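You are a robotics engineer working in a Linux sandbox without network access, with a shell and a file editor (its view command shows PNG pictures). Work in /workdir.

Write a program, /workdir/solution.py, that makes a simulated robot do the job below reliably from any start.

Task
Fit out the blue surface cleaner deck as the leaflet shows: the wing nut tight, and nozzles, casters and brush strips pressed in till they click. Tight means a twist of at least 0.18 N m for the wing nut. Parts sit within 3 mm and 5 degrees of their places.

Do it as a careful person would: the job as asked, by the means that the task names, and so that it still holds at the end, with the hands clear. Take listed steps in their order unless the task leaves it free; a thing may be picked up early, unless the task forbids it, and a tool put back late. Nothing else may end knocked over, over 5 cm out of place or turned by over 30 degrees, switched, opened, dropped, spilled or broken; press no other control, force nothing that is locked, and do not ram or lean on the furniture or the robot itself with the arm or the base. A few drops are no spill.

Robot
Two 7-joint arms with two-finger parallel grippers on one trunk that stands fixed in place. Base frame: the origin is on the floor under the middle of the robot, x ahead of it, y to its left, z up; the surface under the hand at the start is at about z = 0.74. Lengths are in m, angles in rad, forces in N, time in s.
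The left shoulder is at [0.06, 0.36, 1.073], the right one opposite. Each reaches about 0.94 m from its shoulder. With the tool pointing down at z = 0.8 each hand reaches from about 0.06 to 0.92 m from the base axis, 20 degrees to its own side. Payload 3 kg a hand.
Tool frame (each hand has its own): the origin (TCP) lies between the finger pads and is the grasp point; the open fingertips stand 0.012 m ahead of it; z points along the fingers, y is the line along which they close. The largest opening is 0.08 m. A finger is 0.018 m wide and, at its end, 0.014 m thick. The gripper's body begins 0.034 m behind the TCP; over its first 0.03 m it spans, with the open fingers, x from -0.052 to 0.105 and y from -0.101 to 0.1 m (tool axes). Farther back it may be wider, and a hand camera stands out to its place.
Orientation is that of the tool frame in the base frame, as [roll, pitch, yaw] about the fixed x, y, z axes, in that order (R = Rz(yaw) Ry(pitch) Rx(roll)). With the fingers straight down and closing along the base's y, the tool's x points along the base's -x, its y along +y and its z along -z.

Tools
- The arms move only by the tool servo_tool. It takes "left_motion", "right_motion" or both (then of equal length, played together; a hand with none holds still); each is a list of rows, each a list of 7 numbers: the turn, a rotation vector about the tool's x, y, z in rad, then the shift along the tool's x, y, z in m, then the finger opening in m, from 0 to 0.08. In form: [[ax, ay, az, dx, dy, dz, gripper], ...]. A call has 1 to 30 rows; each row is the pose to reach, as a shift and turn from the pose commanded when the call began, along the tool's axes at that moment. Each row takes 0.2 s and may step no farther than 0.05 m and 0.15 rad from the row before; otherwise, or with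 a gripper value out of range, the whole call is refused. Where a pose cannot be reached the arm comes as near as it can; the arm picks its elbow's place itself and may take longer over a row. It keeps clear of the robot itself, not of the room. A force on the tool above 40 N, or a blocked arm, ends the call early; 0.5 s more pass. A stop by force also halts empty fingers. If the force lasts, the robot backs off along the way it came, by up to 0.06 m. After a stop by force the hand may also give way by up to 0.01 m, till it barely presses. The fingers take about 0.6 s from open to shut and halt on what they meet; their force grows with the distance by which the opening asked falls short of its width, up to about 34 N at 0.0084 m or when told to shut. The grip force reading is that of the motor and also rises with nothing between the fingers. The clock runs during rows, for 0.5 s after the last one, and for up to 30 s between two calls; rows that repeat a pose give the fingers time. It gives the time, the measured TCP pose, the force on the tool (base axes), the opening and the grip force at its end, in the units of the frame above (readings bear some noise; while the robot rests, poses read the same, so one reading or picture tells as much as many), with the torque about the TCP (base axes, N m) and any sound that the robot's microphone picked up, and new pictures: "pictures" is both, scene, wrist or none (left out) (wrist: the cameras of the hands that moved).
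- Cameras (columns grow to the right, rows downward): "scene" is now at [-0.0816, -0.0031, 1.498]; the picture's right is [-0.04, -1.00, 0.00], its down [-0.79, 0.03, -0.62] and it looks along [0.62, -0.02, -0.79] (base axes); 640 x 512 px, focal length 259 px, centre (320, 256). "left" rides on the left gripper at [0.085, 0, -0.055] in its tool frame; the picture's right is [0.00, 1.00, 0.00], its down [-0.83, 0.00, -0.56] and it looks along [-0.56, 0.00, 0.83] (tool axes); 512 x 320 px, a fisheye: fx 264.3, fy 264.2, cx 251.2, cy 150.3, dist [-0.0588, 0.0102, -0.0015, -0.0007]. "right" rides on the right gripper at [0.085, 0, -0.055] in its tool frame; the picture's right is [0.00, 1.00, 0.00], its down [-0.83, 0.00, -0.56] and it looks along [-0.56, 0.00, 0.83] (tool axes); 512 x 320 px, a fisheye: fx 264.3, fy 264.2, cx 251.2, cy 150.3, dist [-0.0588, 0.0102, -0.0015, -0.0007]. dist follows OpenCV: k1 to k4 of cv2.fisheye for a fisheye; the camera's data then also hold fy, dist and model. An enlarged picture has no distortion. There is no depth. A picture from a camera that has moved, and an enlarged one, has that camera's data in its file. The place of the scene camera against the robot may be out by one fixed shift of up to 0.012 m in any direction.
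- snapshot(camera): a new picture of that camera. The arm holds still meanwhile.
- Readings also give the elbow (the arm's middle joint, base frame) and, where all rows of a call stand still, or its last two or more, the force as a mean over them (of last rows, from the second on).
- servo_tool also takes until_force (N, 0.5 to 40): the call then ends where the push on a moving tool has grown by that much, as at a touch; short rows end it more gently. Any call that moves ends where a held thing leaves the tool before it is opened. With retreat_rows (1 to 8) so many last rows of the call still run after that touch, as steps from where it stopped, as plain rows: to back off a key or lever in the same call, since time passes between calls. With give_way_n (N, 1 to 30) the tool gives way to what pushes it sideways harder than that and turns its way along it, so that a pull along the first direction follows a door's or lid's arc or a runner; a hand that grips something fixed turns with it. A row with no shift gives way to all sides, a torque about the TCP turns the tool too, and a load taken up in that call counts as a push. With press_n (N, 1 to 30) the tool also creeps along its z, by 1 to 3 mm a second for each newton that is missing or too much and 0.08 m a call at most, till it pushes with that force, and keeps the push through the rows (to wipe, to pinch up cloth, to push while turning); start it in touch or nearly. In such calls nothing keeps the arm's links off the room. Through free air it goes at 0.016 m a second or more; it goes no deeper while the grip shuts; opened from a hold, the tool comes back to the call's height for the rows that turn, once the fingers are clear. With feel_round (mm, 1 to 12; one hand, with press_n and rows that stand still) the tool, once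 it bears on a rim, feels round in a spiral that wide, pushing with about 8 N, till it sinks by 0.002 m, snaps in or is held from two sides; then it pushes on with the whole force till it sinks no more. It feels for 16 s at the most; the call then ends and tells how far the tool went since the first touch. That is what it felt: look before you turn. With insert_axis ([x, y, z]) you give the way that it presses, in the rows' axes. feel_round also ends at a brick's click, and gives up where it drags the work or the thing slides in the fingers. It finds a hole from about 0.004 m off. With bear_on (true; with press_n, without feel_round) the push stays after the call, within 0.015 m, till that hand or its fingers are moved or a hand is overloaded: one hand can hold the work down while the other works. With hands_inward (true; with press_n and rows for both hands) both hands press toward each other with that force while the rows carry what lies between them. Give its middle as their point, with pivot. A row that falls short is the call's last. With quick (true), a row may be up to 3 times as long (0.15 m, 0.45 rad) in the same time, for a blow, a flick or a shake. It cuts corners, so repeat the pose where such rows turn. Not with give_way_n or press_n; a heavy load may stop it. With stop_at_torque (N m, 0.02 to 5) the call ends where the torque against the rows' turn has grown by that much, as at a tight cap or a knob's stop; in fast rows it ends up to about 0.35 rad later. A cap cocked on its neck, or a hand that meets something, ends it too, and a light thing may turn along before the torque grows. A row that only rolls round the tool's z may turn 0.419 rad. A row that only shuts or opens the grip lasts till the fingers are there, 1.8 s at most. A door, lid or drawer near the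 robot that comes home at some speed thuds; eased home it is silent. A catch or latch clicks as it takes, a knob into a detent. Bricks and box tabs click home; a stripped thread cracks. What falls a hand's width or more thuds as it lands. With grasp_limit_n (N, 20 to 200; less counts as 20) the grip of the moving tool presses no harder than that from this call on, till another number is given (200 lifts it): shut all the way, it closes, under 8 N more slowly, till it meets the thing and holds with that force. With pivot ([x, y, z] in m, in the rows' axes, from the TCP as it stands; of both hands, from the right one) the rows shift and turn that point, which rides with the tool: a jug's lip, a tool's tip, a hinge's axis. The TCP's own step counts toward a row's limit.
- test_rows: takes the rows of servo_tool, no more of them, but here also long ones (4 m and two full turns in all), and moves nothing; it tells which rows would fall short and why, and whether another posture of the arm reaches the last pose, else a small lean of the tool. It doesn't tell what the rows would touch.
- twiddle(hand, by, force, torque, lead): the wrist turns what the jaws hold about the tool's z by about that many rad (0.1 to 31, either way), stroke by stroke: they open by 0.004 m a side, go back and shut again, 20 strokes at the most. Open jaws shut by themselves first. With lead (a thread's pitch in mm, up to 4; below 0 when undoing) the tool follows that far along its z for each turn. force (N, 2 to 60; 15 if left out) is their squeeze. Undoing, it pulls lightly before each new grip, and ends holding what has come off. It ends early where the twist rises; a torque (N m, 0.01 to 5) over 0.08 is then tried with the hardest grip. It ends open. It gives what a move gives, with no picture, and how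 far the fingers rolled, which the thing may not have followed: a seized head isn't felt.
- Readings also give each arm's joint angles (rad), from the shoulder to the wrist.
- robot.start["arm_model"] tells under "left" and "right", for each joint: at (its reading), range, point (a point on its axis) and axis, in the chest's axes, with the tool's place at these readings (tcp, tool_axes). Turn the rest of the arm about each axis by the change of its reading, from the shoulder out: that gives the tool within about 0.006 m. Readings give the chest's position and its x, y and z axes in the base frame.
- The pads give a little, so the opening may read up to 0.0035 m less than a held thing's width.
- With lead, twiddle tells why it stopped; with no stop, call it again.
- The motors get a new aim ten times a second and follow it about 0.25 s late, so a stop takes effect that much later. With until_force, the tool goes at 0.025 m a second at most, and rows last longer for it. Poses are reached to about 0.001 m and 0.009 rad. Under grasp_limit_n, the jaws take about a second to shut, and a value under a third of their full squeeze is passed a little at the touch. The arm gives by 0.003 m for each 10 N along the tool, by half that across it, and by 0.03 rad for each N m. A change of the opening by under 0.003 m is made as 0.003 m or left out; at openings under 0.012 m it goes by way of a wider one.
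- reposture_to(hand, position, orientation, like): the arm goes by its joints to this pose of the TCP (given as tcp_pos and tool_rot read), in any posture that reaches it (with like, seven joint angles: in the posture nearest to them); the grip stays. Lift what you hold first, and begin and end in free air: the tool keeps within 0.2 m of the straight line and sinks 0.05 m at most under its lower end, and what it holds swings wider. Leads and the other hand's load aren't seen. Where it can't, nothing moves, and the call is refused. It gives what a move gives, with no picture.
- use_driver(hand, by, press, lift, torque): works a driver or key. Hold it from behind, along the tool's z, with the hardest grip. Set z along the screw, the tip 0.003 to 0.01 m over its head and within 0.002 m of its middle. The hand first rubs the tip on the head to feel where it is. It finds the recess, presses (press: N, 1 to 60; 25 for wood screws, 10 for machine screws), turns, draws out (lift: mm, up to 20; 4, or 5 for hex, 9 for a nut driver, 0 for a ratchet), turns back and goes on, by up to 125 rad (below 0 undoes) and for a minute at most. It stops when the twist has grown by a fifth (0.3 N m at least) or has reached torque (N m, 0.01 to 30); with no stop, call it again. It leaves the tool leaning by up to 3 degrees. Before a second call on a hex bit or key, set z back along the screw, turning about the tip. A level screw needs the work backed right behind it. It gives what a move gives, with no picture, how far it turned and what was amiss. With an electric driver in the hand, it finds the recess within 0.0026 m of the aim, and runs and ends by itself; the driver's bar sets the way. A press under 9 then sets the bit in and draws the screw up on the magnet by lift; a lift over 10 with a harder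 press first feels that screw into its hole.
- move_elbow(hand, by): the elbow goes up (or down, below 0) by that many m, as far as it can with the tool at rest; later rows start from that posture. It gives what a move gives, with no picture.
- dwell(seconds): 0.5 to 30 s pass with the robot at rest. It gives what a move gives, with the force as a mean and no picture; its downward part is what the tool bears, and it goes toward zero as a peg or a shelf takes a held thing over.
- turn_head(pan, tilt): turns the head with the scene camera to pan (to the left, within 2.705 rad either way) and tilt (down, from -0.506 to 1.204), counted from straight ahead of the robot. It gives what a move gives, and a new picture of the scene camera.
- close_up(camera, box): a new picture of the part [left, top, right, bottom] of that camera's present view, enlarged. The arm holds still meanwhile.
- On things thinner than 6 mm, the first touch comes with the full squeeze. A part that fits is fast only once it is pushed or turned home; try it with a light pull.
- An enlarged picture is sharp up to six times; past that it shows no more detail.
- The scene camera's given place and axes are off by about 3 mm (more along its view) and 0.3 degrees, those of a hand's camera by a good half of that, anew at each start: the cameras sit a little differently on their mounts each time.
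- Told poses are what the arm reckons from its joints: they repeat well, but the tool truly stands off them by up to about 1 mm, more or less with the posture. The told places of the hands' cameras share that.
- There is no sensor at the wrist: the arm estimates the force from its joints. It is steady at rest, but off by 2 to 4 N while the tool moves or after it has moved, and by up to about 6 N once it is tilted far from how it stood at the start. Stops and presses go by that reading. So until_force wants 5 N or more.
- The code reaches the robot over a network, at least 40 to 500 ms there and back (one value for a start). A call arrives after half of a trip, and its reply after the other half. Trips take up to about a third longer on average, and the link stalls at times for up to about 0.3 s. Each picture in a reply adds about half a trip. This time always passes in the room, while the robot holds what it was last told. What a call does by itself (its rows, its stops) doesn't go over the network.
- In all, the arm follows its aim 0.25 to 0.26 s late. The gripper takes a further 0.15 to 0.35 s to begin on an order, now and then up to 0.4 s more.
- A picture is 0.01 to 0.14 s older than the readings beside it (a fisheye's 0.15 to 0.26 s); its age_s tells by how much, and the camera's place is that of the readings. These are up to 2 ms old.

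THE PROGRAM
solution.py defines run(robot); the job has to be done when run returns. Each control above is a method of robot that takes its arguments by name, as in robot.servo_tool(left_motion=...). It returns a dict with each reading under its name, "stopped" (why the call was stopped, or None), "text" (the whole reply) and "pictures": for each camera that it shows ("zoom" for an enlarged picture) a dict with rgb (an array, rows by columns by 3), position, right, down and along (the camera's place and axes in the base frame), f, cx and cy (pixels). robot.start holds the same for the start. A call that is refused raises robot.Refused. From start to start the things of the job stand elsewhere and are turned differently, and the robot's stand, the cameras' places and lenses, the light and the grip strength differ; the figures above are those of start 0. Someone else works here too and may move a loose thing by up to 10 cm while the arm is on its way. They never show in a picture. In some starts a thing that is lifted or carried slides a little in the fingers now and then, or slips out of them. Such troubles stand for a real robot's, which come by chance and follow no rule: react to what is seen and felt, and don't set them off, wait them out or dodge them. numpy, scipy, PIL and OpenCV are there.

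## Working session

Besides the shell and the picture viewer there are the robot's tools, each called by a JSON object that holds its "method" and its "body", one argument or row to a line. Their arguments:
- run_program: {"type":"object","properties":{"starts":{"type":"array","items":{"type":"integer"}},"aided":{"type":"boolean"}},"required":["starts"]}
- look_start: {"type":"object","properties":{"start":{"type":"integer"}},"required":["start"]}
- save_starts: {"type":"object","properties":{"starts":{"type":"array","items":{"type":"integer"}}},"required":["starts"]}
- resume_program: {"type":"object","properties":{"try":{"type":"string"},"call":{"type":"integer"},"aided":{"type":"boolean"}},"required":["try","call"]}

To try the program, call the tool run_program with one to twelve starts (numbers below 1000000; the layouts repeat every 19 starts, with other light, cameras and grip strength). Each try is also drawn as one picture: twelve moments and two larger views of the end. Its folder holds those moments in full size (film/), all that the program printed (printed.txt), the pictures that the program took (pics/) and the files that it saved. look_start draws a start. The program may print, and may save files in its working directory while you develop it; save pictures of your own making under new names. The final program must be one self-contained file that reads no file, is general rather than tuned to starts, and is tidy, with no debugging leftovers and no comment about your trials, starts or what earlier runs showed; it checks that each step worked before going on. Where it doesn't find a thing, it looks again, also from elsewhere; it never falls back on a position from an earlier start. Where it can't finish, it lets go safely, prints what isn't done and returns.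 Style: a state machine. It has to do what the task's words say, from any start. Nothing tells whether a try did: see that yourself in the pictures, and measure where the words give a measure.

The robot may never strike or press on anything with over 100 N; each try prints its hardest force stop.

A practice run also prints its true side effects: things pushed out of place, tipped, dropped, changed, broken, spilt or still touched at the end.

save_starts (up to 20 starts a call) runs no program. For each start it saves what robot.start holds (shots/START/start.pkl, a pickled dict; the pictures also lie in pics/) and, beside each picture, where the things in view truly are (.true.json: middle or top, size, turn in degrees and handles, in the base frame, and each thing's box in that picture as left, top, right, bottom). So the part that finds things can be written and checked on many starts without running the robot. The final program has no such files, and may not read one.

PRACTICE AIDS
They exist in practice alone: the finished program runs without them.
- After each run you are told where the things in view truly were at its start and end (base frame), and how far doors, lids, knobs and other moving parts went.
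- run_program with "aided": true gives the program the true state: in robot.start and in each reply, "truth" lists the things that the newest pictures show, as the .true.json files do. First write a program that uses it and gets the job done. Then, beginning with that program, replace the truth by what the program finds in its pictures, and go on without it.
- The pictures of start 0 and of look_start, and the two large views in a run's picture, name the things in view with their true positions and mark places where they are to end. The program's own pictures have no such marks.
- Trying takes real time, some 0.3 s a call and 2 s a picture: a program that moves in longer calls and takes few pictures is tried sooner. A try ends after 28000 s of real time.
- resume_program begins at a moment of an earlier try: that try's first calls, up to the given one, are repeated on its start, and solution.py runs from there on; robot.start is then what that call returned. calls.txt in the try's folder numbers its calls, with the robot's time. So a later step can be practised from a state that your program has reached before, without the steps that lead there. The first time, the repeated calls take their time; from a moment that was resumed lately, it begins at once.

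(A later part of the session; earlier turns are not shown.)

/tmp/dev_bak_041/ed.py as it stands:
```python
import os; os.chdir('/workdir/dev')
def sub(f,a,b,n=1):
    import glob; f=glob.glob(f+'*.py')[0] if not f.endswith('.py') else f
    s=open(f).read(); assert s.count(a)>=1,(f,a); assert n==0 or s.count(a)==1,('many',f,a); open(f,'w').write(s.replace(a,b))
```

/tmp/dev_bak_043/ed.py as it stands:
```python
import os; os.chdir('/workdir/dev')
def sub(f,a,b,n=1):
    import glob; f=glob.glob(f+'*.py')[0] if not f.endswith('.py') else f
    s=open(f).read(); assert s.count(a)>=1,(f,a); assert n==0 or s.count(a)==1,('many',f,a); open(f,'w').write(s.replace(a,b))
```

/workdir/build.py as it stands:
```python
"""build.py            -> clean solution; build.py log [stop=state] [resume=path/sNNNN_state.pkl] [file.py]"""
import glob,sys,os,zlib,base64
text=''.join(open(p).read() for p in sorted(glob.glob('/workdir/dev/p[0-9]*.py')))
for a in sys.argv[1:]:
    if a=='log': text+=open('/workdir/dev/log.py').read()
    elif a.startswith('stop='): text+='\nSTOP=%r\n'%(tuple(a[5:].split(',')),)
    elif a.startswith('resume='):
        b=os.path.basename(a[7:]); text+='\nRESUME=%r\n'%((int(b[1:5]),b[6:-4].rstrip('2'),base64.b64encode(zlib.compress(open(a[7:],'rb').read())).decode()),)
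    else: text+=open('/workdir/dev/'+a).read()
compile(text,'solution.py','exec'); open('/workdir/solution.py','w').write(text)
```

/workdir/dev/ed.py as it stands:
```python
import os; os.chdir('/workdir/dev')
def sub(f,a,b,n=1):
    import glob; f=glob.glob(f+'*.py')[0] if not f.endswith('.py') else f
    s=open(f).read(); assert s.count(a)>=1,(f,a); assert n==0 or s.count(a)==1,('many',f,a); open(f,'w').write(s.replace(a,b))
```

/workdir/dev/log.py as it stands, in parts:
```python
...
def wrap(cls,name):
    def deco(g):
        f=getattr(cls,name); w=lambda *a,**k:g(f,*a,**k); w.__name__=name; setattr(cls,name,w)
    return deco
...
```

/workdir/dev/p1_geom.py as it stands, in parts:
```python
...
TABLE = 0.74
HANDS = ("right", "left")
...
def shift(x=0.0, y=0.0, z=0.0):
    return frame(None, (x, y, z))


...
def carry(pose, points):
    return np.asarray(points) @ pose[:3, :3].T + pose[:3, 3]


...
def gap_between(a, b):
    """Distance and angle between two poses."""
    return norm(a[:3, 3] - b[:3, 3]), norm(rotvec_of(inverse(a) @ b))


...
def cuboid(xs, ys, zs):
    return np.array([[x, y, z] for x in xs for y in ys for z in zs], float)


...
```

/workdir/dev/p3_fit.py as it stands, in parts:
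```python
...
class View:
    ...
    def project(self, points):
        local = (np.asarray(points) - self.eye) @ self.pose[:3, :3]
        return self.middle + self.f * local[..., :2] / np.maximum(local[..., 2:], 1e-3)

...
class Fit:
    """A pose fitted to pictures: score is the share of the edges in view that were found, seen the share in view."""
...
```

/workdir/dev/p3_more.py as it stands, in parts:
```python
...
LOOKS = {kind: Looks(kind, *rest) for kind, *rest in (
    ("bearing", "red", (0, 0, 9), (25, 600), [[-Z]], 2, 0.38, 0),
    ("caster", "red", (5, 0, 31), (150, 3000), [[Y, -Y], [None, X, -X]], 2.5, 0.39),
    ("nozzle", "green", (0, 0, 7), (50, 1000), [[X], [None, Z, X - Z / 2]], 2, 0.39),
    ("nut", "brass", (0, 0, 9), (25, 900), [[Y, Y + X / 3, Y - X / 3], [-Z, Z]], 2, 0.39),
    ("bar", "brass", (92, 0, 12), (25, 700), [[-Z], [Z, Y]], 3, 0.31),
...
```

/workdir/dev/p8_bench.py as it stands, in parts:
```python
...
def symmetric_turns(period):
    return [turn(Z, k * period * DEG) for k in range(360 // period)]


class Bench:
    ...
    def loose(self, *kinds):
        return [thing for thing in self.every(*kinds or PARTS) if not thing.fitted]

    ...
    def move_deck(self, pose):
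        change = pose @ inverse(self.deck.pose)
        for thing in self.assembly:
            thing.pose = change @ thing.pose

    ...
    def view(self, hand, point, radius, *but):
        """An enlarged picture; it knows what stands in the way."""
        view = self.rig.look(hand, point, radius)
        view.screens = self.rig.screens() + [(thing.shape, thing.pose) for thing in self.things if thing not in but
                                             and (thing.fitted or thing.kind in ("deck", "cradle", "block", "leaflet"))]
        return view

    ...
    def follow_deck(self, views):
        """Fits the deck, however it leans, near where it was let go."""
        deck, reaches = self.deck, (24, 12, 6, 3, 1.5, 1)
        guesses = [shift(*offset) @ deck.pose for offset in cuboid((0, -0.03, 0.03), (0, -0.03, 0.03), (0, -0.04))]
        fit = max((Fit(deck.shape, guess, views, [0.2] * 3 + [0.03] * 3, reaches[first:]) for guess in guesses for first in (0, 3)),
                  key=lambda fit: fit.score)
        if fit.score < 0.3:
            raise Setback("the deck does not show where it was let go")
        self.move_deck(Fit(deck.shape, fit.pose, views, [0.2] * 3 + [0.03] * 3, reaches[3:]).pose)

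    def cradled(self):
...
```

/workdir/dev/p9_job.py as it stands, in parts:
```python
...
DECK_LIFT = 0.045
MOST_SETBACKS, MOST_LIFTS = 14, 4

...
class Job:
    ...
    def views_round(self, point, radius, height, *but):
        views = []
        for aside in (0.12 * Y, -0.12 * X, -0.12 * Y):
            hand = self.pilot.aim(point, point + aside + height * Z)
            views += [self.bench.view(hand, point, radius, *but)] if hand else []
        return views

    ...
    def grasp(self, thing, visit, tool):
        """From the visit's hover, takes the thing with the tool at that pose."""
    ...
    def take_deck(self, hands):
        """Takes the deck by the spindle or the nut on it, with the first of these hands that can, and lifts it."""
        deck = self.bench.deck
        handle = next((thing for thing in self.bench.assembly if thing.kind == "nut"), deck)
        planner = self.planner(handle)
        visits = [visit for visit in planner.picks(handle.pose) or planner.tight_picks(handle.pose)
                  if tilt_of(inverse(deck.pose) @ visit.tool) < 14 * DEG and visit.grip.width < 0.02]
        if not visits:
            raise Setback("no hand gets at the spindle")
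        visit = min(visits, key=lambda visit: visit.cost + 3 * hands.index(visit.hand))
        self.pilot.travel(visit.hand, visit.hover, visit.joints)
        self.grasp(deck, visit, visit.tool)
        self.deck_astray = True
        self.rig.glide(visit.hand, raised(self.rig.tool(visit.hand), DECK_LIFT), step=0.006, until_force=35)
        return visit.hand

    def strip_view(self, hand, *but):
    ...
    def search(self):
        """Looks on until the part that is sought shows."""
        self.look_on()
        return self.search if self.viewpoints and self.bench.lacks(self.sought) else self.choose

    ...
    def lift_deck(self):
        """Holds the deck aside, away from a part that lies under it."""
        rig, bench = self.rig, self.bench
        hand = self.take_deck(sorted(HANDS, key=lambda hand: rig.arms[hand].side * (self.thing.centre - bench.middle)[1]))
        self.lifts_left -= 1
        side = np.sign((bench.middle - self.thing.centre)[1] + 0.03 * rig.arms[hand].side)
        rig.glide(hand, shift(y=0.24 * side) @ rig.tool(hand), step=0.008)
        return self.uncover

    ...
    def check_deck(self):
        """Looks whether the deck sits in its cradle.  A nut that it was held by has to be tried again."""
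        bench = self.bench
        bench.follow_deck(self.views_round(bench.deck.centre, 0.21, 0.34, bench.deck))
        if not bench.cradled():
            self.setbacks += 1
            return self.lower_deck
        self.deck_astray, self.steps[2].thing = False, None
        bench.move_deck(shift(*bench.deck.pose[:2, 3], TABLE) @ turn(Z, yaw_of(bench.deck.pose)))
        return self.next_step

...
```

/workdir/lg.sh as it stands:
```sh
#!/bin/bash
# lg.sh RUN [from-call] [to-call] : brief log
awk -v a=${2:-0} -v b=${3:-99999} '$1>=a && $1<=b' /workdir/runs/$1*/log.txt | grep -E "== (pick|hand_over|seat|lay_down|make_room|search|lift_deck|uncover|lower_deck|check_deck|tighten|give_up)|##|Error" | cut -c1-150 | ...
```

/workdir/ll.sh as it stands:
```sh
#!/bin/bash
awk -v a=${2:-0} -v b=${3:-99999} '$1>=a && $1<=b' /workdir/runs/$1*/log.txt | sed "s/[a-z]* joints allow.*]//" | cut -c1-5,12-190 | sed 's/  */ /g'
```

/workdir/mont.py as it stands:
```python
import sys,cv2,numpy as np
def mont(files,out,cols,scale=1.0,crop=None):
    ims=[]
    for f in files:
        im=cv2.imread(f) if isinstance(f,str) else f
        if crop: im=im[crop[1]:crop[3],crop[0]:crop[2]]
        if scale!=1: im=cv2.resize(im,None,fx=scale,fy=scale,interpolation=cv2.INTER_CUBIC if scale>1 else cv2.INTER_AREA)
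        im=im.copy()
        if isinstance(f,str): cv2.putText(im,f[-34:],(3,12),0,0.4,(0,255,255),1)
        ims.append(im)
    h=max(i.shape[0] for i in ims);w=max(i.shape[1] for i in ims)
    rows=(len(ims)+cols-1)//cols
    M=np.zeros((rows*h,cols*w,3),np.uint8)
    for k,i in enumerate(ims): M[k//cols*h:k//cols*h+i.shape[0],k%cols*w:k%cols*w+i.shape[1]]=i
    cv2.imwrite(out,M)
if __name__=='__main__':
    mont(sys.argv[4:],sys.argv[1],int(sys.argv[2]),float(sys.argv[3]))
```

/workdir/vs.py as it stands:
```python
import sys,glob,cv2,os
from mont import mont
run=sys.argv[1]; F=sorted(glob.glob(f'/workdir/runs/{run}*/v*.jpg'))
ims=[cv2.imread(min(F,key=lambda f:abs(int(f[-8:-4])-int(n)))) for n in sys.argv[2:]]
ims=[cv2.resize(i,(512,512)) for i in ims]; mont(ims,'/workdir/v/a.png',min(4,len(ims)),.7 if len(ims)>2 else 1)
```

View /workdir/v/a.png

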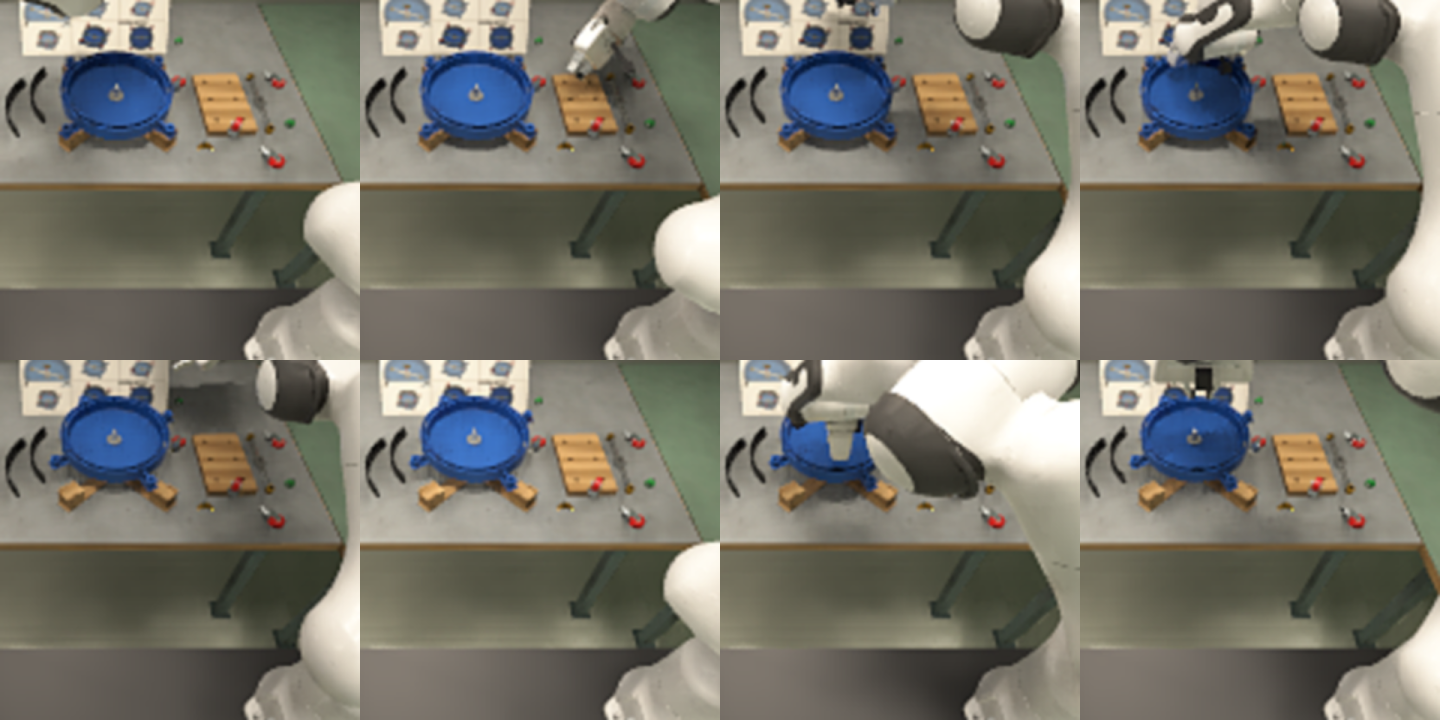

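```bash
cd /workdir; sed -n 1,140p dev/p3_more.py
```

```text
# ---------------------------------------------------------------- telling things by colour and outline

def resting(shape, down):
    """The shape as it rests on the side that faces about that way, with its lowest point at z = 0."""
    planes = ConvexHull(shape.corners).equations
    climb = planes[:, :3] @ unit(down)
    depth = -(planes[:, :3] @ shape.cloud.mean(axis=0) + planes[:, 3])
    pose = swing(planes[(climb / depth).argmax(), :3], -Z)
    return shift(z=-carry(pose, shape.corners)[:, 2].min()) @ pose


def look_up(maps, layers, pixels):
    """Values from maps that have an empty border of one pixel."""
    at = np.clip(np.round(pixels).astype(int) + 1, 0, np.array(maps.shape[:0:-1]) - 1)
    return maps[layers, at[..., 1], at[..., 0]]


class Looks:
    """How a kind of thing shows: a patch of colour with an area in a range (mm2) round a mark.

    It rests on one of the sides that are listed, the likely ones first; None stands for upright as drawn.
    It looks the same again after a turn by period.  Grain is the size of the finest detail that tells,
    and least is the merit from which on a fit counts.
    """

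    def __init__(self, kind, colour, mark, areas, sides, grain, least, period=360):
        self.shape, self.colour, self.mark, self.least = SHAPES[kind], colour, np.array(mark) * MM, least
        self.areas, self.grain, self.period = np.array(areas) * MM ** 2, grain * MM, period * DEG
        self.rests = [[np.eye(4) if down is None else resting(self.shape, down) for down in group] for group in sides]

    def paint_share(self, pose, view):
        """How much of the thing's paint shows where it should, and how many spots of it should show."""
        spots = carry(pose, self.shape.paint[~self.shape.hidden(self.shape.paint, carry(inverse(pose), view.eye))])
        pixels = np.round(view.project(spots[view.shows(spots, self.shape)])).astype(int)
        near = cv2.dilate(view.masks[self.colour].astype(np.uint8), np.ones((3, 3)))
        return near[pixels[:, 1], pixels[:, 0]].sum() / max(len(pixels), 1), len(pixels)

    def evidence(self, view, grain):
        """Maps of where an edge of each of eight directions, or else the paint, lies within grain pixels."""
        dx, dy = view.slope(grain / 3)
        most = (dx * dx + dy * dy).argmax(axis=2)[..., None]
        dx, dy = (np.take_along_axis(d, most, axis=2)[..., 0] for d in (dx, dy))
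        steep, way = np.hypot(dx, dy), np.arctan2(dy, dx)
        maps = [np.minimum(steep / 22, 1) * (steep > 8) * (np.abs(np.cos(way - k * np.pi / 8)) > 0.93) for k in range(8)]
        reach = cv2.getStructuringElement(cv2.MORPH_ELLIPSE, (2 * int(grain / 2) + 1,) * 2)
        maps = [cv2.dilate(m.astype(np.float32), reach) for m in maps] + [view.masks[self.colour]]
        return np.pad(np.array(maps, np.float32) * ~view.covered(self.shape), ((0, 0), (1, 1), (1, 1)))

    def witnesses(self, view, pose):
        """Points on the thing's edges and paint that face the view, the map of evidence for each, and its weight."""
        shape, eye = self.shape, carry(inverse(pose), view.eye)
        shown, paint = shape.visible(eye), shape.paint[~shape.hidden(shape.paint, eye)]
        shown = shown[::len(shown) // 150 + 1]
        points = carry(pose, shape.points[shown])
        along = view.project(points + shape.along[shown] @ pose[:3, :3].T * 1e-4) - view.project(points)
        ways = np.round(np.arctan2(along[:, 1], along[:, 0]) * 8 / np.pi + 4).astype(int) % 8
        counts = [len(shown), len(paint)]
        return (np.vstack([points, carry(pose, paint)]), np.append(ways, np.full(len(paint), 8)),
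                np.repeat([2, 1] / np.maximum(counts, 1), counts))

    def guesses(self, view, pixel, floor, rests, slack):
        """Poses on that floor with the mark within slack of the pixel, the most promising first."""
        shape, found = self.shape, []
        scale = view.scale(view.on_level(pixel, floor))
        grain = max(self.grain * scale, 2)
        maps = self.evidence(view, grain)
        steps = np.arange(-np.ceil(slack * scale / grain), np.ceil(slack * scale / grain) + 1) * grain
        shifts = cuboid(steps, steps, (0,))[:, :2]
        turns = int(self.period * norm(shape.corners - self.mark).max() * scale / grain / 1.5) + 1
        for rest, yaw in itertools.product(rests, np.arange(turns) * self.period / turns):
            pose = shift(z=floor) @ turn(Z, yaw) @ rest
            mark = carry(pose, self.mark)
            pose = shift(*view.on_level(pixel, mark[2]) - mark) @ pose
            points, layers, weights = self.witnesses(view, pose)
            merit = look_up(maps, layers, view.project(points) + shifts[:, None]) @ weights
            pose = shift(*view.on_level(pixel + shifts[merit.argmax()], mark[2]) - carry(pose, self.mark)) @ pose
            found.append((merit.max(), pose))
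        return [pose for _, pose in sorted(found, key=lambda guess: -guess[0])]

    def settle(self, guess, views, slack):
        """The fit of a thing that rests on something level, and its merit."""
        reaches = [reach for reach in (24, 12, 6, 3, 1.5, 0.8) if 0.3 * self.grain <= reach * MM <= 1.5 * slack]
        tilt = 0.3 * MM / self.shape.radius
        fit = Fit(self.shape, guess, views, [tilt, tilt, slack / self.shape.radius, slack, slack, 0.2 * MM], reaches)
        paint = max(self.paint_share(fit.pose, view)[0] for view in views)
        fit.merit = fit.score * min(0.6 + 0.6 * paint, 1) * min(fit.seen / 0.5, 1)
        return fit

    def polish(self, fit, views):
        """Tries for a better fit from the pose found, and from slightly turned ones."""
        centre = carry(fit.pose, self.shape.centre)
        for way in (0, 1, -1):
            guess = turn_about(centre, Z * way * self.grain / self.shape.radius) @ fit.pose
            fit = max(fit, self.settle(guess, views, self.grain), key=lambda fit: fit.merit)
        return fit

    def search(self, view, pixel, floors, slack):
        """The best fit of the thing with its mark within slack of the pixel."""
        best = None
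        for rests in self.rests:
            for floor in floors:
                tried = []
                for guess in self.guesses(view, pixel, floor, rests, slack):
                    if len(tried) < 3 or len(tried) < 6 and all(gap_between(guess, other)[1] > 0.3 for other in tried):
                        tried.append(guess)
                fit = max((self.settle(guess, [view], 2 * self.grain) for guess in tried), key=lambda fit: fit.merit)
                fit = self.polish(fit, [view])
                best = fit if best is None or fit.merit > best.merit else best
            if best.merit > 0.55:
                break
        return best

    def ranked(self, views, poses, shifts, grain, screened=True):
        """The poses, each with the best of these shifts, in the order of the evidence that the views give for them."""
        maps, found = [self.evidence(view, grain * view.scale(poses[0][:3, 3])) for view in views], []
        for pose in poses:
            votes = 0
            for view, evidence in zip(views, maps):
                points, layers, weights = self.witnesses(view, pose)
                weights = weights * view.shows(points, self.shape) if screened else weights
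                votes = votes + look_up(evidence, layers, view.project(points + shifts[:, None])) @ weights
            found.append((votes.max(), shift(*shifts[votes.argmax()]) @ pose))
        return [pose for _, pose in sorted(found, key=lambda guess: -guess[0])]

    def in_grip(self, views, tool, held):
        """The fit of a thing that was last known at held in the tool's frame, and may have slid between the pads."""
        shape, leeway, grain = self.shape, [0.03, 0.1, 0.05, 3 * MM, 0.5 * MM, 3 * MM], 0.6 * self.grain
        first = best = Fit(shape, tool @ held, views, leeway, (3, 1.5, 0.8, 0.6), tool)
        steps = np.arange(-7, 8) * grain
        shifts = cuboid(steps, (0,), steps) @ tool[:3, :3].T
        for spins_tried in ((0,), (-15, 15, -30, 30))[:1 + (shape.radius < 0.06)]:
            if best.score > 0.62:
                break
            poses = [tool @ turn(Y, pitch) @ held @ turn(Z, spin * DEG)
                     for pitch, spin in itertools.product(np.arange(-16, 17) * grain / shape.radius, spins_tried)]
            guesses = self.ranked(views, poses, shifts, grain)[:20]
            guesses += [tool @ shift(*slid) @ held for slid in cuboid(steps[1::2], (0,), steps[1::2]) if 0 in spins_tried]
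            for guess in guesses:
```

```bash
cd /workdir/dev; cat > e1.py <<'EOF'
from ed import *
sub('p8', '''        deck, reaches = self.deck, (24, 12, 6, 3, 1.5, 1)
        guesses = [shift(*offset) @ deck.pose for offset in cuboid((0, -0.03, 0.03), (0, -0.03, 0.03), (0, -0.04))]
''', '''        deck, looks, reaches = self.deck, LOOKS["deck"], (24, 12, 6, 3, 1.5, 1)
        guesses = [shift(*offset) @ deck.pose for offset in cuboid((0, -0.03, 0.03), (0, -0.03, 0.03), (0, -0.04))]
        guesses += [looks.search(view, view.project(carry(deck.pose, looks.mark)), [TABLE + 0.015], 0.1).pose for view in views]
''')
sub('p8', '''        self.move_deck(Fit(deck.shape, fit.pose, views, [0.2] * 3 + [0.03] * 3, reaches[3:]).pose)
''', '''        poses = Fit(deck.shape, fit.pose, views, [0.2] * 3 + [0.03] * 3, reaches[3:]).pose @ symmetric_turns(90)
        self.move_deck(min(poses, key=lambda pose: gap_between(pose, deck.pose)[1]))
''')
sub('p9', '''        self.grasp(deck, visit, visit.tool)
        self.deck_astray = True
''', '''        self.deck_astray = True
        self.grasp(deck, visit, visit.tool)
        self.steps[2].thing = None
''')
sub('p9', '''        """Takes the deck by the spindle or the nut on it, with the first of these hands that can, and lifts it."""
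''', '''        """Takes the deck by its spindle, with the first of these hands that can, and lifts it.

        If the nut is on, that is the handle, and it has to be tightened anew afterwards.
        """
''')
sub('p9', '''        """Looks whether the deck sits in its cradle.  A nut that it was held by has to be tried again."""
''', '''        """Looks whether the deck sits in its cradle."""
''')
sub('p9', '''        self.deck_astray, self.steps[2].thing = False, None
''', '''        self.deck_astray = False
''')
sub('p9', '''        hand = self.take_deck(sorted(HANDS, key=lambda hand: rig.arms[hand].side * (self.thing.centre - bench.middle)[1]))
        self.lifts_left -= 1
''', '''        self.lifts_left -= 1
        hand = self.take_deck(sorted(HANDS, key=lambda hand: rig.arms[hand].side * (self.thing.centre - bench.middle)[1]))
''')
sub('p9', "self.views_round(bench.deck.centre, 0.21, 0.34, bench.deck)", "self.views_round(bench.deck.centre, 0.26, 0.34, bench.deck)")
sub('p9', "MOST_SETBACKS, MOST_LIFTS = 14, 4", "MOST_SETBACKS, MOST_LIFTS = 14, 5")
EOF
python e1.py; rm e1.py; cd ..; python build.py log stop=tighten resume=runs/043_start16/s0149_choose.pkl
```

```text
(no output)
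```

{"method": "resume_program", "body": {
  "try": "043_start16",
  "call": 149
}}

```text
start 16: the program ran to its end; ended at 1121 s after 314 calls; force stops 0; side effects: none; picture: runs/045_start16/film.png
truly, at the start (base frame, m): spray bar middle [0.63, -0.445, 0.749], turned 0.0 degrees; wing nut middle [0.486, -0.279, 0.747], turned -97.0 degrees; cleaner nozzle middle [0.56, -0.503, 0.75], turned -42.0 degrees; cleaner nozzle middle [0.884, -0.272, 0.75], turned -25.0 degrees; stem caster middle [0.521, -0.349, 0.776], turned -32.0 degrees; stem caster middle [0.712, -0.507, 0.753], turned -62.0 degrees; stem caster middle [0.691, -0.236, 0.753], turned 49.0 degrees; stem caster middle [0.454, -0.425, 0.753], turned -63.0 degrees; brush strip middle [0.652, 0.131, 0.758], turned 3.0 degrees; brush strip middle [0.61, 0.188, 0.758], turned 0.0 degrees; brush strip middle [0.586, 0.264, 0.758], turned 13.0 degrees; brush strip middle [0.56, 0.388, 0.758], turned -169.0 degrees; parts block middle [0.624, -0.347, 0.751], turned -88.0 degrees; cleaner deck middle [0.615, -0.07, 0.79], turned -90.0 degrees; new piston middle [0.58, 0.465, 0.772], turned -90.0 degrees; piston collar middle [0.58, 0.465, 0.747], turned -90.0 degrees
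truly, at the end (base frame, m): ball bearing middle [0.615, -0.07, 0.796], turned -119.0 degrees; spray bar middle [0.615, -0.07, 0.81], turned -90.0 degrees; wing nut middle [0.615, -0.071, 0.833], turned 60.0 degrees; cleaner nozzle middle [0.56, -0.503, 0.75], turned -42.0 degrees; cleaner nozzle middle [0.884, -0.272, 0.75], turned -25.0 degrees; stem caster middle [0.521, -0.349, 0.776], turned -32.0 degrees; stem caster middle [0.712, -0.507, 0.753], turned -62.0 degrees; stem caster middle [0.752, -0.258, 0.753], turned 49.0 degrees; stem caster middle [0.454, -0.425, 0.753], turned -63.0 degrees; brush strip middle [0.652, 0.131, 0.758], turned 3.0 degrees; brush strip middle [0.61, 0.188, 0.758], turned 0.0 degrees; brush strip middle [0.586, 0.264, 0.758], turned 13.0 degrees; brush strip middle [0.56, 0.388, 0.758], turned -169.0 degrees; cleaner deck middle [0.615, -0.071, 0.79], turned -90.0 degrees; parts block middle [0.624, -0.347, 0.751], turned -88.0 degrees; leaflet middle [0.924, -0.017, 0.873], turned -89.0 degrees
lift_deck: the fingers did not get hold of the deck
pick: the caster is not where it was
pick: the bearing is not where it was
bearing fitted
bar fitted
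pick: the right arm finds no clear way
hand_over: the nut has slid in the fingers
```

```bash
cd /workdir; ./lg.sh 045_start16; grep -E "view.* deck" runs/045_start16/log.txt | cut -c1-120
```

```text
 149 10 == lift_deck
 158 21 ## lift_deck: the fingers did not get hold of the deck
 158 21 == check_deck
 171 38 == lower_deck
 189 77 == check_deck
 198 101 == lift_deck
 208 119 == uncover
 208 125 == pick caster right tilt 2 cost 0.0 at [0.668, -0.223, 0.754] spot [0.0, 0.0, -10.0] w 10 aside
 212 136 ## pick: the caster is not where it was
 212 136 == search
 226 206 == uncover
 226 213 == pick bearing right tilt 4 cost 2.3 at [0.784, -0.014, 0.756] spot [0.0, 0.0, 5.0] w 32 aside
 231 233 ## pick: the bearing is not where it was
 231 233 == search
 247 283 == uncover
 247 288 == pick bearing right tilt 15 cost 0.1 at [0.755, -0.074, 0.758] spot [0.0, 0.0, 5.0] w 32 aside
 253 304 == lay_down
 260 379 == search
 266 388 == search
 279 439 == uncover
 279 439 == lower_deck
 293 476 == check_deck
 306 497 == pick bearing right tilt 1 cost 0.1 at [0.805, -0.395, 0.754] spot [0.0, 0.0, 5.0] w 32 
 313 505 == seat bearing right tilt 1 cost 0.0 at [0.615, -0.07, 0.805] spot [0.0, 0.0, 5.0] w 32 
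 328 529 ## bearing fitted
 328 530 == make_room
 328 530 == pick bar right tilt 0 cost 2.0 at [0.679, -0.446, 0.753] spot [50.0, 0.0, 8.0] w 12 aside
 337 539 == lay_down
 342 547 == search
 349 557 == pick bar right tilt 0 cost 0.1 at [0.804, -0.397, 0.754] spot [0.0, 0.0, 8.0] w 26 
 359 568 == seat bar right tilt 0 cost 0.0 at [0.615, -0.07, 0.815] spot [0.0, 0.0, 8.0] w 26 
 372 587 ## bar fitted
 372 587 == make_room
 372 596 == pick nut right tilt 28 cost 1.1 at [0.48, -0.279, 0.76] spot [0.0, 0.0, 16.0] w 40 aside
 372 596 ## pick: the right arm finds no clear way
 372 597 == make_room
 372 605 == pick nut left tilt 28 cost 1.3 at [0.48, -0.279, 0.76] spot [0.0, 0.0, 16.0] w 40 aside
 383 622 == lay_down
 390 636 == search
 396 644 == pick nut left tilt 3 cost 1.5 at [0.69, 0.353, 0.753] spot [0.0, 0.0, 7.0] w 15 
 404 653 == hand_over cost 3.2 spot [0.0, 0.0, 16.0] w 40
 415 674 ## hand_over: the nut has slid in the fingers
 415 674 == hand_over cost 4.0 spot [0.0, 0.0, 16.0] w 40
 430 695 == lay_down
 437 706 == search
 443 713 == pick nut right tilt 0 cost 0.1 at [0.808, -0.403, 0.756] spot [0.0, 0.0, 8.0] w 15 
 451 721 == seat nut right tilt 0 cost 0.0 at [0.616, -0.07, 0.833] spot [0.0, 0.0, 8.0] w 15 
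 463 734 == tighten
 171    38      view 171 deck 0.65/0.65/0.99 [ 0.667 -0.067  0.812]
 198    90      view 198 deck 0.65/0.65/0.99 [ 0.614 -0.069  0.805]
 306   495      view 306 deck 0.67/0.67/1.00 [ 0.616 -0.07   0.806]
```

```bash
cd /workdir; cat > dev/x_late.py <<'EOF'
FORCED={2,4,8}
@wrap(Job,'choose')
def _(f,s):
    k=s.steps.index(s.step)
    if k in FORCED and not s.bench.holder:
        FORCED.discard(k); s.thing=s.bench.loose(s.step.kind)[0]; return s.lift_deck
    if k==9: return None
    return f(s)
EOF
python build.py log resume=runs/043_start3/s0089_choose.pkl x_late.py
```

```text
(no output)
```

{"method": "resume_program", "body": {
  "try": "043_start3",
  "call": 89
}}

```text
start 3: the program ran to its end; ended at 1438 s after 505 calls; force stops 1, the hardest at 40 N; side effects: none; picture: runs/046_start3/film.png
truly, at the start (base frame, m): ball bearing middle [0.733, -0.293, 0.744], turned -24.0 degrees; spray bar middle [0.58, -0.495, 0.749], turned 0.0 degrees; wing nut middle [0.453, -0.435, 0.747], turned 105.0 degrees; cleaner nozzle middle [0.475, -0.378, 0.75], turned -148.0 degrees; cleaner nozzle middle [0.502, -0.449, 0.75], turned 41.0 degrees; stem caster middle [0.456, -0.296, 0.753], turned -1.0 degrees; stem caster middle [0.411, -0.316, 0.753], turned 157.0 degrees; stem caster middle [0.381, -0.425, 0.753], turned -135.0 degrees; stem caster middle [0.495, -0.558, 0.753], turned 154.0 degrees; brush strip middle [0.557, 0.061, 0.758], turned -4.0 degrees; brush strip middle [0.544, 0.131, 0.758], turned 1.0 degrees; brush strip middle [0.59, 0.203, 0.758], turned 6.0 degrees; brush strip middle [0.483, 0.307, 0.758], turned -163.0 degrees; parts block middle [0.595, -0.375, 0.751], turned -90.0 degrees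; cleaner deck middle [0.565, -0.12, 0.79], turned -90.0 degrees; new piston middle [0.53, 0.415, 0.772], turned -90.0 degrees
truly, at the end (base frame, m): ball bearing middle [0.563, -0.123, 0.796], turned -20.0 degrees; spray bar middle [0.563, -0.123, 0.81], turned 73.0 degrees; wing nut middle [0.562, -0.123, 0.827], turned 52.0 degrees; cleaner nozzle middle [0.59, -0.035, 0.82], turned 133.0 degrees; cleaner nozzle middle [0.739, 0.253, 0.754], turned -178.0 degrees; stem caster middle [0.456, -0.296, 0.753], turned -1.0 degrees; stem caster middle [0.411, -0.316, 0.753], turned 157.0 degrees; stem caster middle [0.425, -0.504, 0.753], turned -143.0 degrees; stem caster middle [0.495, -0.558, 0.753], turned 154.0 degrees; brush strip middle [0.557, 0.061, 0.758], turned -4.0 degrees; brush strip middle [0.544, 0.131, 0.758], turned 1.0 degrees; brush strip middle [0.59, 0.203, 0.758], turned 6.0 degrees; brush strip middle [0.483, 0.307, 0.758], turned -163.0 degrees; pressure knob middle [0.59, 0.58, 0.825], turned -90.0 degrees; scrap tray middle [0.56, 0.78, 0.753], turned -90.0 degrees
nut fitted
nozzle fitted
nut fitted
seat: the nozzle did not go home
seat: the nozzle did not go home
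seat: the nozzle did not go home
seat: the nozzle did not go home
seat: the nozzle did not go home
seat: the nozzle did not go home
seat: the nozzle did not go home
seat: the nozzle did not go home
seat: the nozzle did not go home
seat: the nozzle did not go home
seat: the nozzle did not go home
not done: nozzle, caster, caster, caster, caster, strip, strip, strip, strip
```

```bash
cd /workdir; ./lg.sh 046_start3 | head -60; grep -E "view.* (deck|bar)" runs/046_start3/log.txt | cut -c1-120 | head -30
```

```text
 89 58 == lift_deck
 101 79 == uncover
 101 146 == lower_deck
 108 200 == check_deck
 122 247 == pick nut right tilt 30 cost 1.5 at [0.458, -0.436, 0.756] spot [0.0, 0.0, 16.0] w 40 
 129 265 == hand_over cost 1.7 spot [0.0, 0.0, 8.0] w 15
 146 286 == seat nut left tilt 1 cost 0.0 at [0.568, -0.12, 0.834] spot [0.0, 0.0, 8.0] w 15 
 161 312 == tighten
 199 387 ## nut fitted
 199 410 == pick nozzle right tilt 15 cost 0.1 at [0.465, -0.387, 0.755] spot [0.0, 0.0, -7.0] w 9 
 210 428 == hand_over cost 2.2 spot [0.0, 0.0, 7.0] w 21
 228 449 == seat nozzle left tilt 15 cost 0.5 at [0.567, -0.027, 0.835] spot [0.0, 0.0, 7.0] w 21 
 242 475 ## nozzle fitted
 242 475 == lift_deck
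 249 493 == uncover
 249 563 == lower_deck
 262 643 == check_deck
 276 666 == lower_deck
 294 720 == check_deck
 303 737 == tighten
 316 754 ## nut fitted
 316 777 == make_room
 316 778 == pick nozzle right tilt 15 cost 0.1 at [0.494, -0.457, 0.755] spot [0.0, 0.0, 7.0] w 21 aside
 325 792 == lay_down
 332 807 == search
 338 834 == pick nozzle right tilt 15 cost 0.2 at [0.79, -0.39, 0.755] spot [0.0, 0.0, -7.0] w 9 
 345 849 == hand_over cost 1.9 spot [0.0, 0.0, 7.0] w 21
 364 873 == seat nozzle left tilt 0 cost 0.2 at [0.563, -0.213, 0.833] spot [0.0, 0.0, 7.0] w 21 
 376 894 ## seat: the nozzle did not go home
 376 894 == seat nozzle left tilt 1 cost 0.2 at [0.565, -0.213, 0.832] spot [0.0, 0.0, 7.0] w 21 
 386 911 ## seat: the nozzle did not go home
 386 911 == seat nozzle left tilt 1 cost 0.2 at [0.564, -0.214, 0.832] spot [0.0, 0.0, 7.0] w 21 
 396 929 ## seat: the nozzle did not go home
 396 929 == lay_down
 404 946 == search
 410 950 == search
 423 1031 == pick nozzle left tilt 0 cost 0.0 at [0.641, 0.303, 0.767] spot [0.0, 0.0, 7.0] w 21 
 433 1048 == seat nozzle left tilt 0 cost 0.2 at [0.563, -0.213, 0.834] spot [0.0, 0.0, 7.0] w 21 
 445 1070 ## seat: the nozzle did not go home
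 445 1070 == seat nozzle left tilt 2 cost 0.2 at [0.564, -0.213, 0.834] spot [0.0, 0.0, 7.0] w 21 
 455 1087 ## seat: the nozzle did not go home
 455 1087 == seat nozzle left tilt 4 cost 0.2 at [0.564, -0.213, 0.834] spot [0.0, 0.0, 7.0] w 21 
 465 1103 ## seat: the nozzle did not go home
 465 1103 == lay_down
 473 1121 == search
 478 1125 == search
 491 1206 == pick nozzle left tilt 0 cost 0.0 at [0.731, 0.263, 0.768] spot [0.0, 0.0, 7.0] w 21 
 497 1220 == seat nozzle left tilt 1 cost 0.2 at [0.564, -0.213, 0.833] spot [0.0, 0.0, 7.0] w 21 
 509 1241 ## seat: the nozzle did not go home
 509 1241 == seat nozzle left tilt 1 cost 0.2 at [0.564, -0.213, 0.833] spot [0.0, 0.0, 7.0] w 21 
 519 1259 ## seat: the nozzle did not go home
 519 1259 == seat nozzle left tilt 2 cost 0.2 at [0.564, -0.213, 0.833] spot [0.0, 0.0, 7.0] w 21 
 529 1275 ## seat: the nozzle did not go home
 529 1275 == lay_down
 537 1294 == search
 542 1298 == search
 555 1377 == pick nozzle left tilt 0 cost 0.0 at [0.64, 0.304, 0.767] spot [0.0, 0.0, 7.0] w 21 
 561 1391 == seat nozzle left tilt 0 cost 0.2 at [0.563, -0.213, 0.833] spot [0.0, 0.0, 7.0] w 21 
 573 1410 ## seat: the nozzle did not go home
 573 1410 == seat nozzle left tilt 2 cost 0.2 at [0.564, -0.213, 0.833] spot [0.0, 0.0, 7.0] w 21 
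 122   223      view 122 deck 0.59/0.59/0.99 [ 0.567 -0.12   0.805]
 199   387      view 199 bar 0.28/0.28/0.77 [ 0.567 -0.12   0.811]
 231   453      view 231 bar end 0.78/0.78/0.95 [ 0.567 -0.029  0.81 ]
 276   666      view 276 deck 0.62/0.62/1.00 [ 0.565 -0.122  0.814]
 303   737      view 303 deck 0.64/0.64/1.00 [ 0.564 -0.121  0.805]
 316   754      view 316 bar 0.11/0.11/0.78 [ 0.564 -0.12   0.81 ]
 369   880      view 369 bar end 0.08/0.08/1.00 [ 0.565 -0.213  0.81 ]
 379   897      view 379 bar end 0.10/0.10/1.00 [ 0.564 -0.214  0.81 ]
 389   914      view 389 bar end 0.07/0.07/1.00 [ 0.563 -0.212  0.81 ]
 438  1055      view 438 bar end 0.06/0.06/1.00 [ 0.563 -0.213  0.81 ]
 448  1073      view 448 bar end 0.14/0.14/1.00 [ 0.564 -0.212  0.81 ]
 458  1090      view 458 bar end 0.11/0.11/1.00 [ 0.564 -0.213  0.81 ]
 502  1227      view 502 bar end 0.11/0.11/1.00 [ 0.565 -0.212  0.81 ]
 512  1245      view 512 bar end 0.17/0.17/1.00 [ 0.564 -0.212  0.81 ]
 522  1262      view 522 bar end 0.11/0.11/1.00 [ 0.564 -0.212  0.81 ]
 566  1397      view 566 bar end 0.10/0.10/1.00 [ 0.563 -0.211  0.81 ]
 576  1414      view 576 bar end 0.12/0.12/1.00 [ 0.564 -0.213  0.81 ]
```

```bash
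cd /workdir; ./ll.sh 046_start3 242 316 | cut -c1-165 | grep -v -E "aim \[|repos" | head -70; python vs.py 046_start3 199 276 303 316
```

```text
 242 view 242 nozzle 0.92/0.92/1.00 [ 0.567 -0.028 0.82 ]
 242 == tick_off
 242 ## nozzle fitted
 242 == next_step
 242 == lift_deck
 243 servo l dt 5.0 [0.5649, -0.1196, 0.894] F [0.4, 0.6, -0.6] Tz 0.0 w 0.0308 j7 -1.112 
 244 servo l dt 1.7 [0.5652, -0.1204, 0.8549] F [0.9, 0.6, 0.2] Tz 0.03 w 0.0308 j7 -1.103 
 245 servo l {'until_force': 10} dt 1.7 [0.5653, -0.1209, 0.833] F [0.9, 0.8, 1.3] Tz 0.13 w 0.0308 j7 -1.087 
 246 servo l dt 1.2 [0.5652, -0.1206, 0.8331] F [0.3, 1.2, 1.0] Tz 0.54 w 0.0145 j7 -1.075 
 246 - deck [ 0.567 -0.119 0.805]
 247 servo l {'until_force': 35} dt 2.8 [0.5647, -0.1209, 0.8777] F [-2.1, 0.2, -19.2] Tz -0.18 w 0.0141 j7 -1.098 
 248 servo l dt 6.6 [0.5648, 0.1106, 0.8781] F [0.3, 0.4, -18.2] Tz 0.04 w 0.0141 j7 -1.34 
 249 servo l dt 1.1 [0.5648, 0.1202, 0.8775] F [-1.0, 0.4, -19.0] Tz -0.08 w 0.0141 j7 -1.356 
 249 == uncover
 249 == lower_deck
 250 servo l dt 36.7 [0.5629, -0.1139, 0.8786] F [-0.4, 2.6, -17.5] Tz 0.0 w 0.0141 j7 -1.096 
 251 servo l dt 1.8 [0.563, -0.1215, 0.8485] F [0.5, -0.7, -16.2] Tz 0.09 w 0.0141 j7 -1.073 
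 252 servo l {'until_force': 10} dt 2.3 [0.563, -0.1223, 0.8415] F [1.9, -0.9, -13.4] Tz 0.0 w 0.0141 j7 -1.07 stopped in row 8 (left hand): the force on the tool ch
 253 servo l dt 6.6 [0.5629, -0.1214, 0.8422] F [1.6, -0.9, -10.0] Tz 0.1 w 0.0136 j7 -1.082 
 254 servo l {'until_force': 10} dt 1.4 [0.5625, -0.1209, 0.8422] F [0.0, 0.1, -15.3] Tz 0.02 w 0.0136 j7 -1.086 stopped in row 3 (left hand): the force on the tool 
 255 servo l dt 6.6 [0.5636, -0.1222, 0.8423] F [-0.1, -1.3, -12.7] Tz -0.1 w 0.0136 j7 -1.072 
 256 servo l {'until_force': 10} dt 1.4 [0.5629, -0.1217, 0.8426] F [-2.4, 0.2, -14.4] Tz -0.17 w 0.0136 j7 -1.073 stopped in row 4 (left hand): the force on the too
 257 servo l dt 6.6 [0.5639, -0.1216, 0.843] F [0.8, 1.0, -7.8] Tz -0.07 w 0.0136 j7 -1.089 
 258 servo l {'until_force': 10} dt 1.3 [0.5631, -0.1215, 0.8434] F [-0.6, -0.1, -12.8] Tz -0.03 w 0.0136 j7 -1.091 stopped in row 3 (left hand): the force on the to
 259 servo l dt 6.7 [0.564, -0.1223, 0.8436] F [2.4, -2.2, -11.1] Tz 0.07 w 0.0136 j7 -1.08 
 260 servo l dt 2.5 [0.5635, -0.1219, 0.844] F [0.4, -0.8, -1.3] Tz 0.0 w 0.0297 j7 -1.084 
 261 servo l dt 1.6 [0.5628, -0.1225, 0.9016] F [1.7, 0.8, -0.9] Tz 0.03 w 0.0297 j7 -1.11 
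 262 servo l dt 1.3 [0.564, -0.1217, 0.9038] F [0.9, -0.3, -1.1] Tz -0.05 w 0.0297 j7 -1.114 
 262 == check_deck
 263 servo l dt 1.9 [0.5629, -0.1216, 0.9804] F [1.5, -0.9, -0.6] Tz 0.07 w 0.0297 j7 -1.155 
 265 servo l dt 1.1 [0.5654, -0.0695, 1.0795] F [1.3, 0.9, -1.3] Tz -0.07 w 0.0297 j7 -0.702 
 266 servo l dt 1.6 [0.5654, -0.0695, 1.0795] F [1.2, 0.9, -1.3] Tz -0.07 w 0.0801 j7 -0.702 
 267 view 267 
 268 servo l dt 3.8 [0.515, -0.1226, 1.0802] F [-0.3, -1.0, -0.3] Tz -0.06 w 0.0801 j7 0.794 
 269 view 269 
 272 servo l dt 1.0 [0.2997, 0.6803, 1.08] F [-1.2, -1.0, -2.2] Tz -0.03 w 0.0801 j7 -0.927 
 274 servo r dt 1.8 [0.5455, -0.1801, 1.0793] F [1.6, 2.6, -1.7] Tz 0.0 w 0.0176 j7 -1.475 
 275 servo r dt 1.7 [0.5455, -0.1801, 1.0793] F [1.5, 2.7, -1.7] Tz 0.0 w 0.0801 j7 -1.475 
 276 view 276 deck 0.62/0.62/1.00 [ 0.565 -0.122 0.814]
 276 == lower_deck
 278 servo r dt 1.3 [0.5628, -0.1227, 0.901] F [0.7, 1.7, -2.9] Tz 0.03 w 0.0801 j7 -0.253 
 279 servo r dt 1.6 [0.5624, -0.1227, 0.863] F [2.0, 1.7, -0.7] Tz 0.08 w 0.0315 j7 -0.271 
 280 servo r {'until_force': 10} dt 1.7 [0.5624, -0.1239, 0.8413] F [-0.2, 0.7, -1.6] Tz 0.02 w 0.0315 j7 -0.271 
 281 servo r dt 1.3 [0.5624, -0.1238, 0.8413] F [1.0, 0.2, -1.1] Tz 0.54 w 0.0152 j7 -0.29 
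 281 - deck [ 0.565 -0.122 0.813]
 282 servo r {'until_force': 35} dt 2.6 [0.5626, -0.123, 0.8859] F [-0.9, 1.9, -18.1] Tz 0.02 w 0.0136 j7 -0.267 
 283 servo r dt 2.4 [0.5627, -0.1231, 0.8488] F [0.2, 1.3, -17.2] Tz 0.04 w 0.0136 j7 -0.445 
 284 servo r {'until_force': 10} dt 2.1 [0.5623, -0.1227, 0.8427] F [-0.1, 2.1, -15.6] Tz -0.02 w 0.0136 j7 -0.45 stopped in row 7 (right hand): the force on the too
 285 servo r dt 6.7 [0.5623, -0.1225, 0.8429] F [2.0, 2.5, -13.3] Tz 0.03 w 0.0136 j7 -0.447 
 286 servo r {'until_force': 10} dt 1.0 [0.5622, -0.122, 0.8428] F [0.0, 4.0, -14.8] Tz 0.0 w 0.0136 j7 -0.447 stopped in row 2 (right hand): the force on the tool c
 287 servo r dt 6.6 [0.5631, -0.1228, 0.8435] F [2.0, 0.6, -10.2] Tz -0.02 w 0.0136 j7 -0.45 
 288 servo r {'until_force': 10} dt 1.3 [0.5625, -0.1225, 0.8437] F [-0.1, 2.7, -15.2] Tz -0.02 w 0.0136 j7 -0.452 stopped in row 3 (right hand): the force on the to
 289 servo r dt 6.6 [0.5628, -0.1226, 0.8413] F [-0.9, 1.5, -17.1] Tz -0.05 w 0.0136 j7 -0.438 
 290 servo r {'until_force': 10} dt 1.7 [0.5628, -0.1216, 0.8375] F [-0.7, 2.6, -16.5] Tz 0.01 w 0.0134 j7 -0.44 stopped in row 5 (right hand): the force on the tool
 291 servo r dt 6.6 [0.5632, -0.1227, 0.8381] F [2.7, -0.1, -10.8] Tz 0.14 w 0.0136 j7 -0.45 
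 292 servo r dt 2.5 [0.5628, -0.1229, 0.8387] F [1.0, 2.3, -1.1] Tz 0.06 w 0.0297 j7 -0.452 
 293 servo r dt 1.7 [0.5624, -0.1221, 0.8964] F [-0.2, 2.1, -2.3] Tz 0.01 w 0.0297 j7 -0.459 
 294 servo r dt 1.2 [0.5625, -0.1239, 0.8987] F [-0.6, 2.5, -2.3] Tz 0.0 w 0.0297 j7 -0.463 
 294 == check_deck
 295 servo r dt 2.0 [0.5624, -0.1235, 0.9795] F [1.8, 1.9, -1.5] Tz -0.13 w 0.0297 j7 -0.473 
 297 servo r dt 1.1 [0.5319, -0.016, 1.0575] F [1.3, 2.0, -0.8] Tz -0.19 w 0.0297 j7 -1.473 
 298 servo r dt 1.4 [0.5319, -0.016, 1.0575] F [1.1, 2.0, -0.8] Tz -0.18 w 0.0801 j7 -1.473 
 299 view 299 
 300 servo r dt 3.2 [0.4749, -0.084, 1.0621] F [1.1, 2.8, -0.3] Tz -0.1 w 0.0801 j7 -0.396 
 301 view 301 
 302 servo r dt 2.4 [0.582, -0.178, 1.074] F [1.2, 1.8, 1.1] Tz 0.01 w 0.0801 j7 -0.756 
 303 view 303 deck 0.64/0.64/1.00 [ 0.564 -0.121 0.805]
 303 == next_step
 303 == choose
 303 == tighten
```

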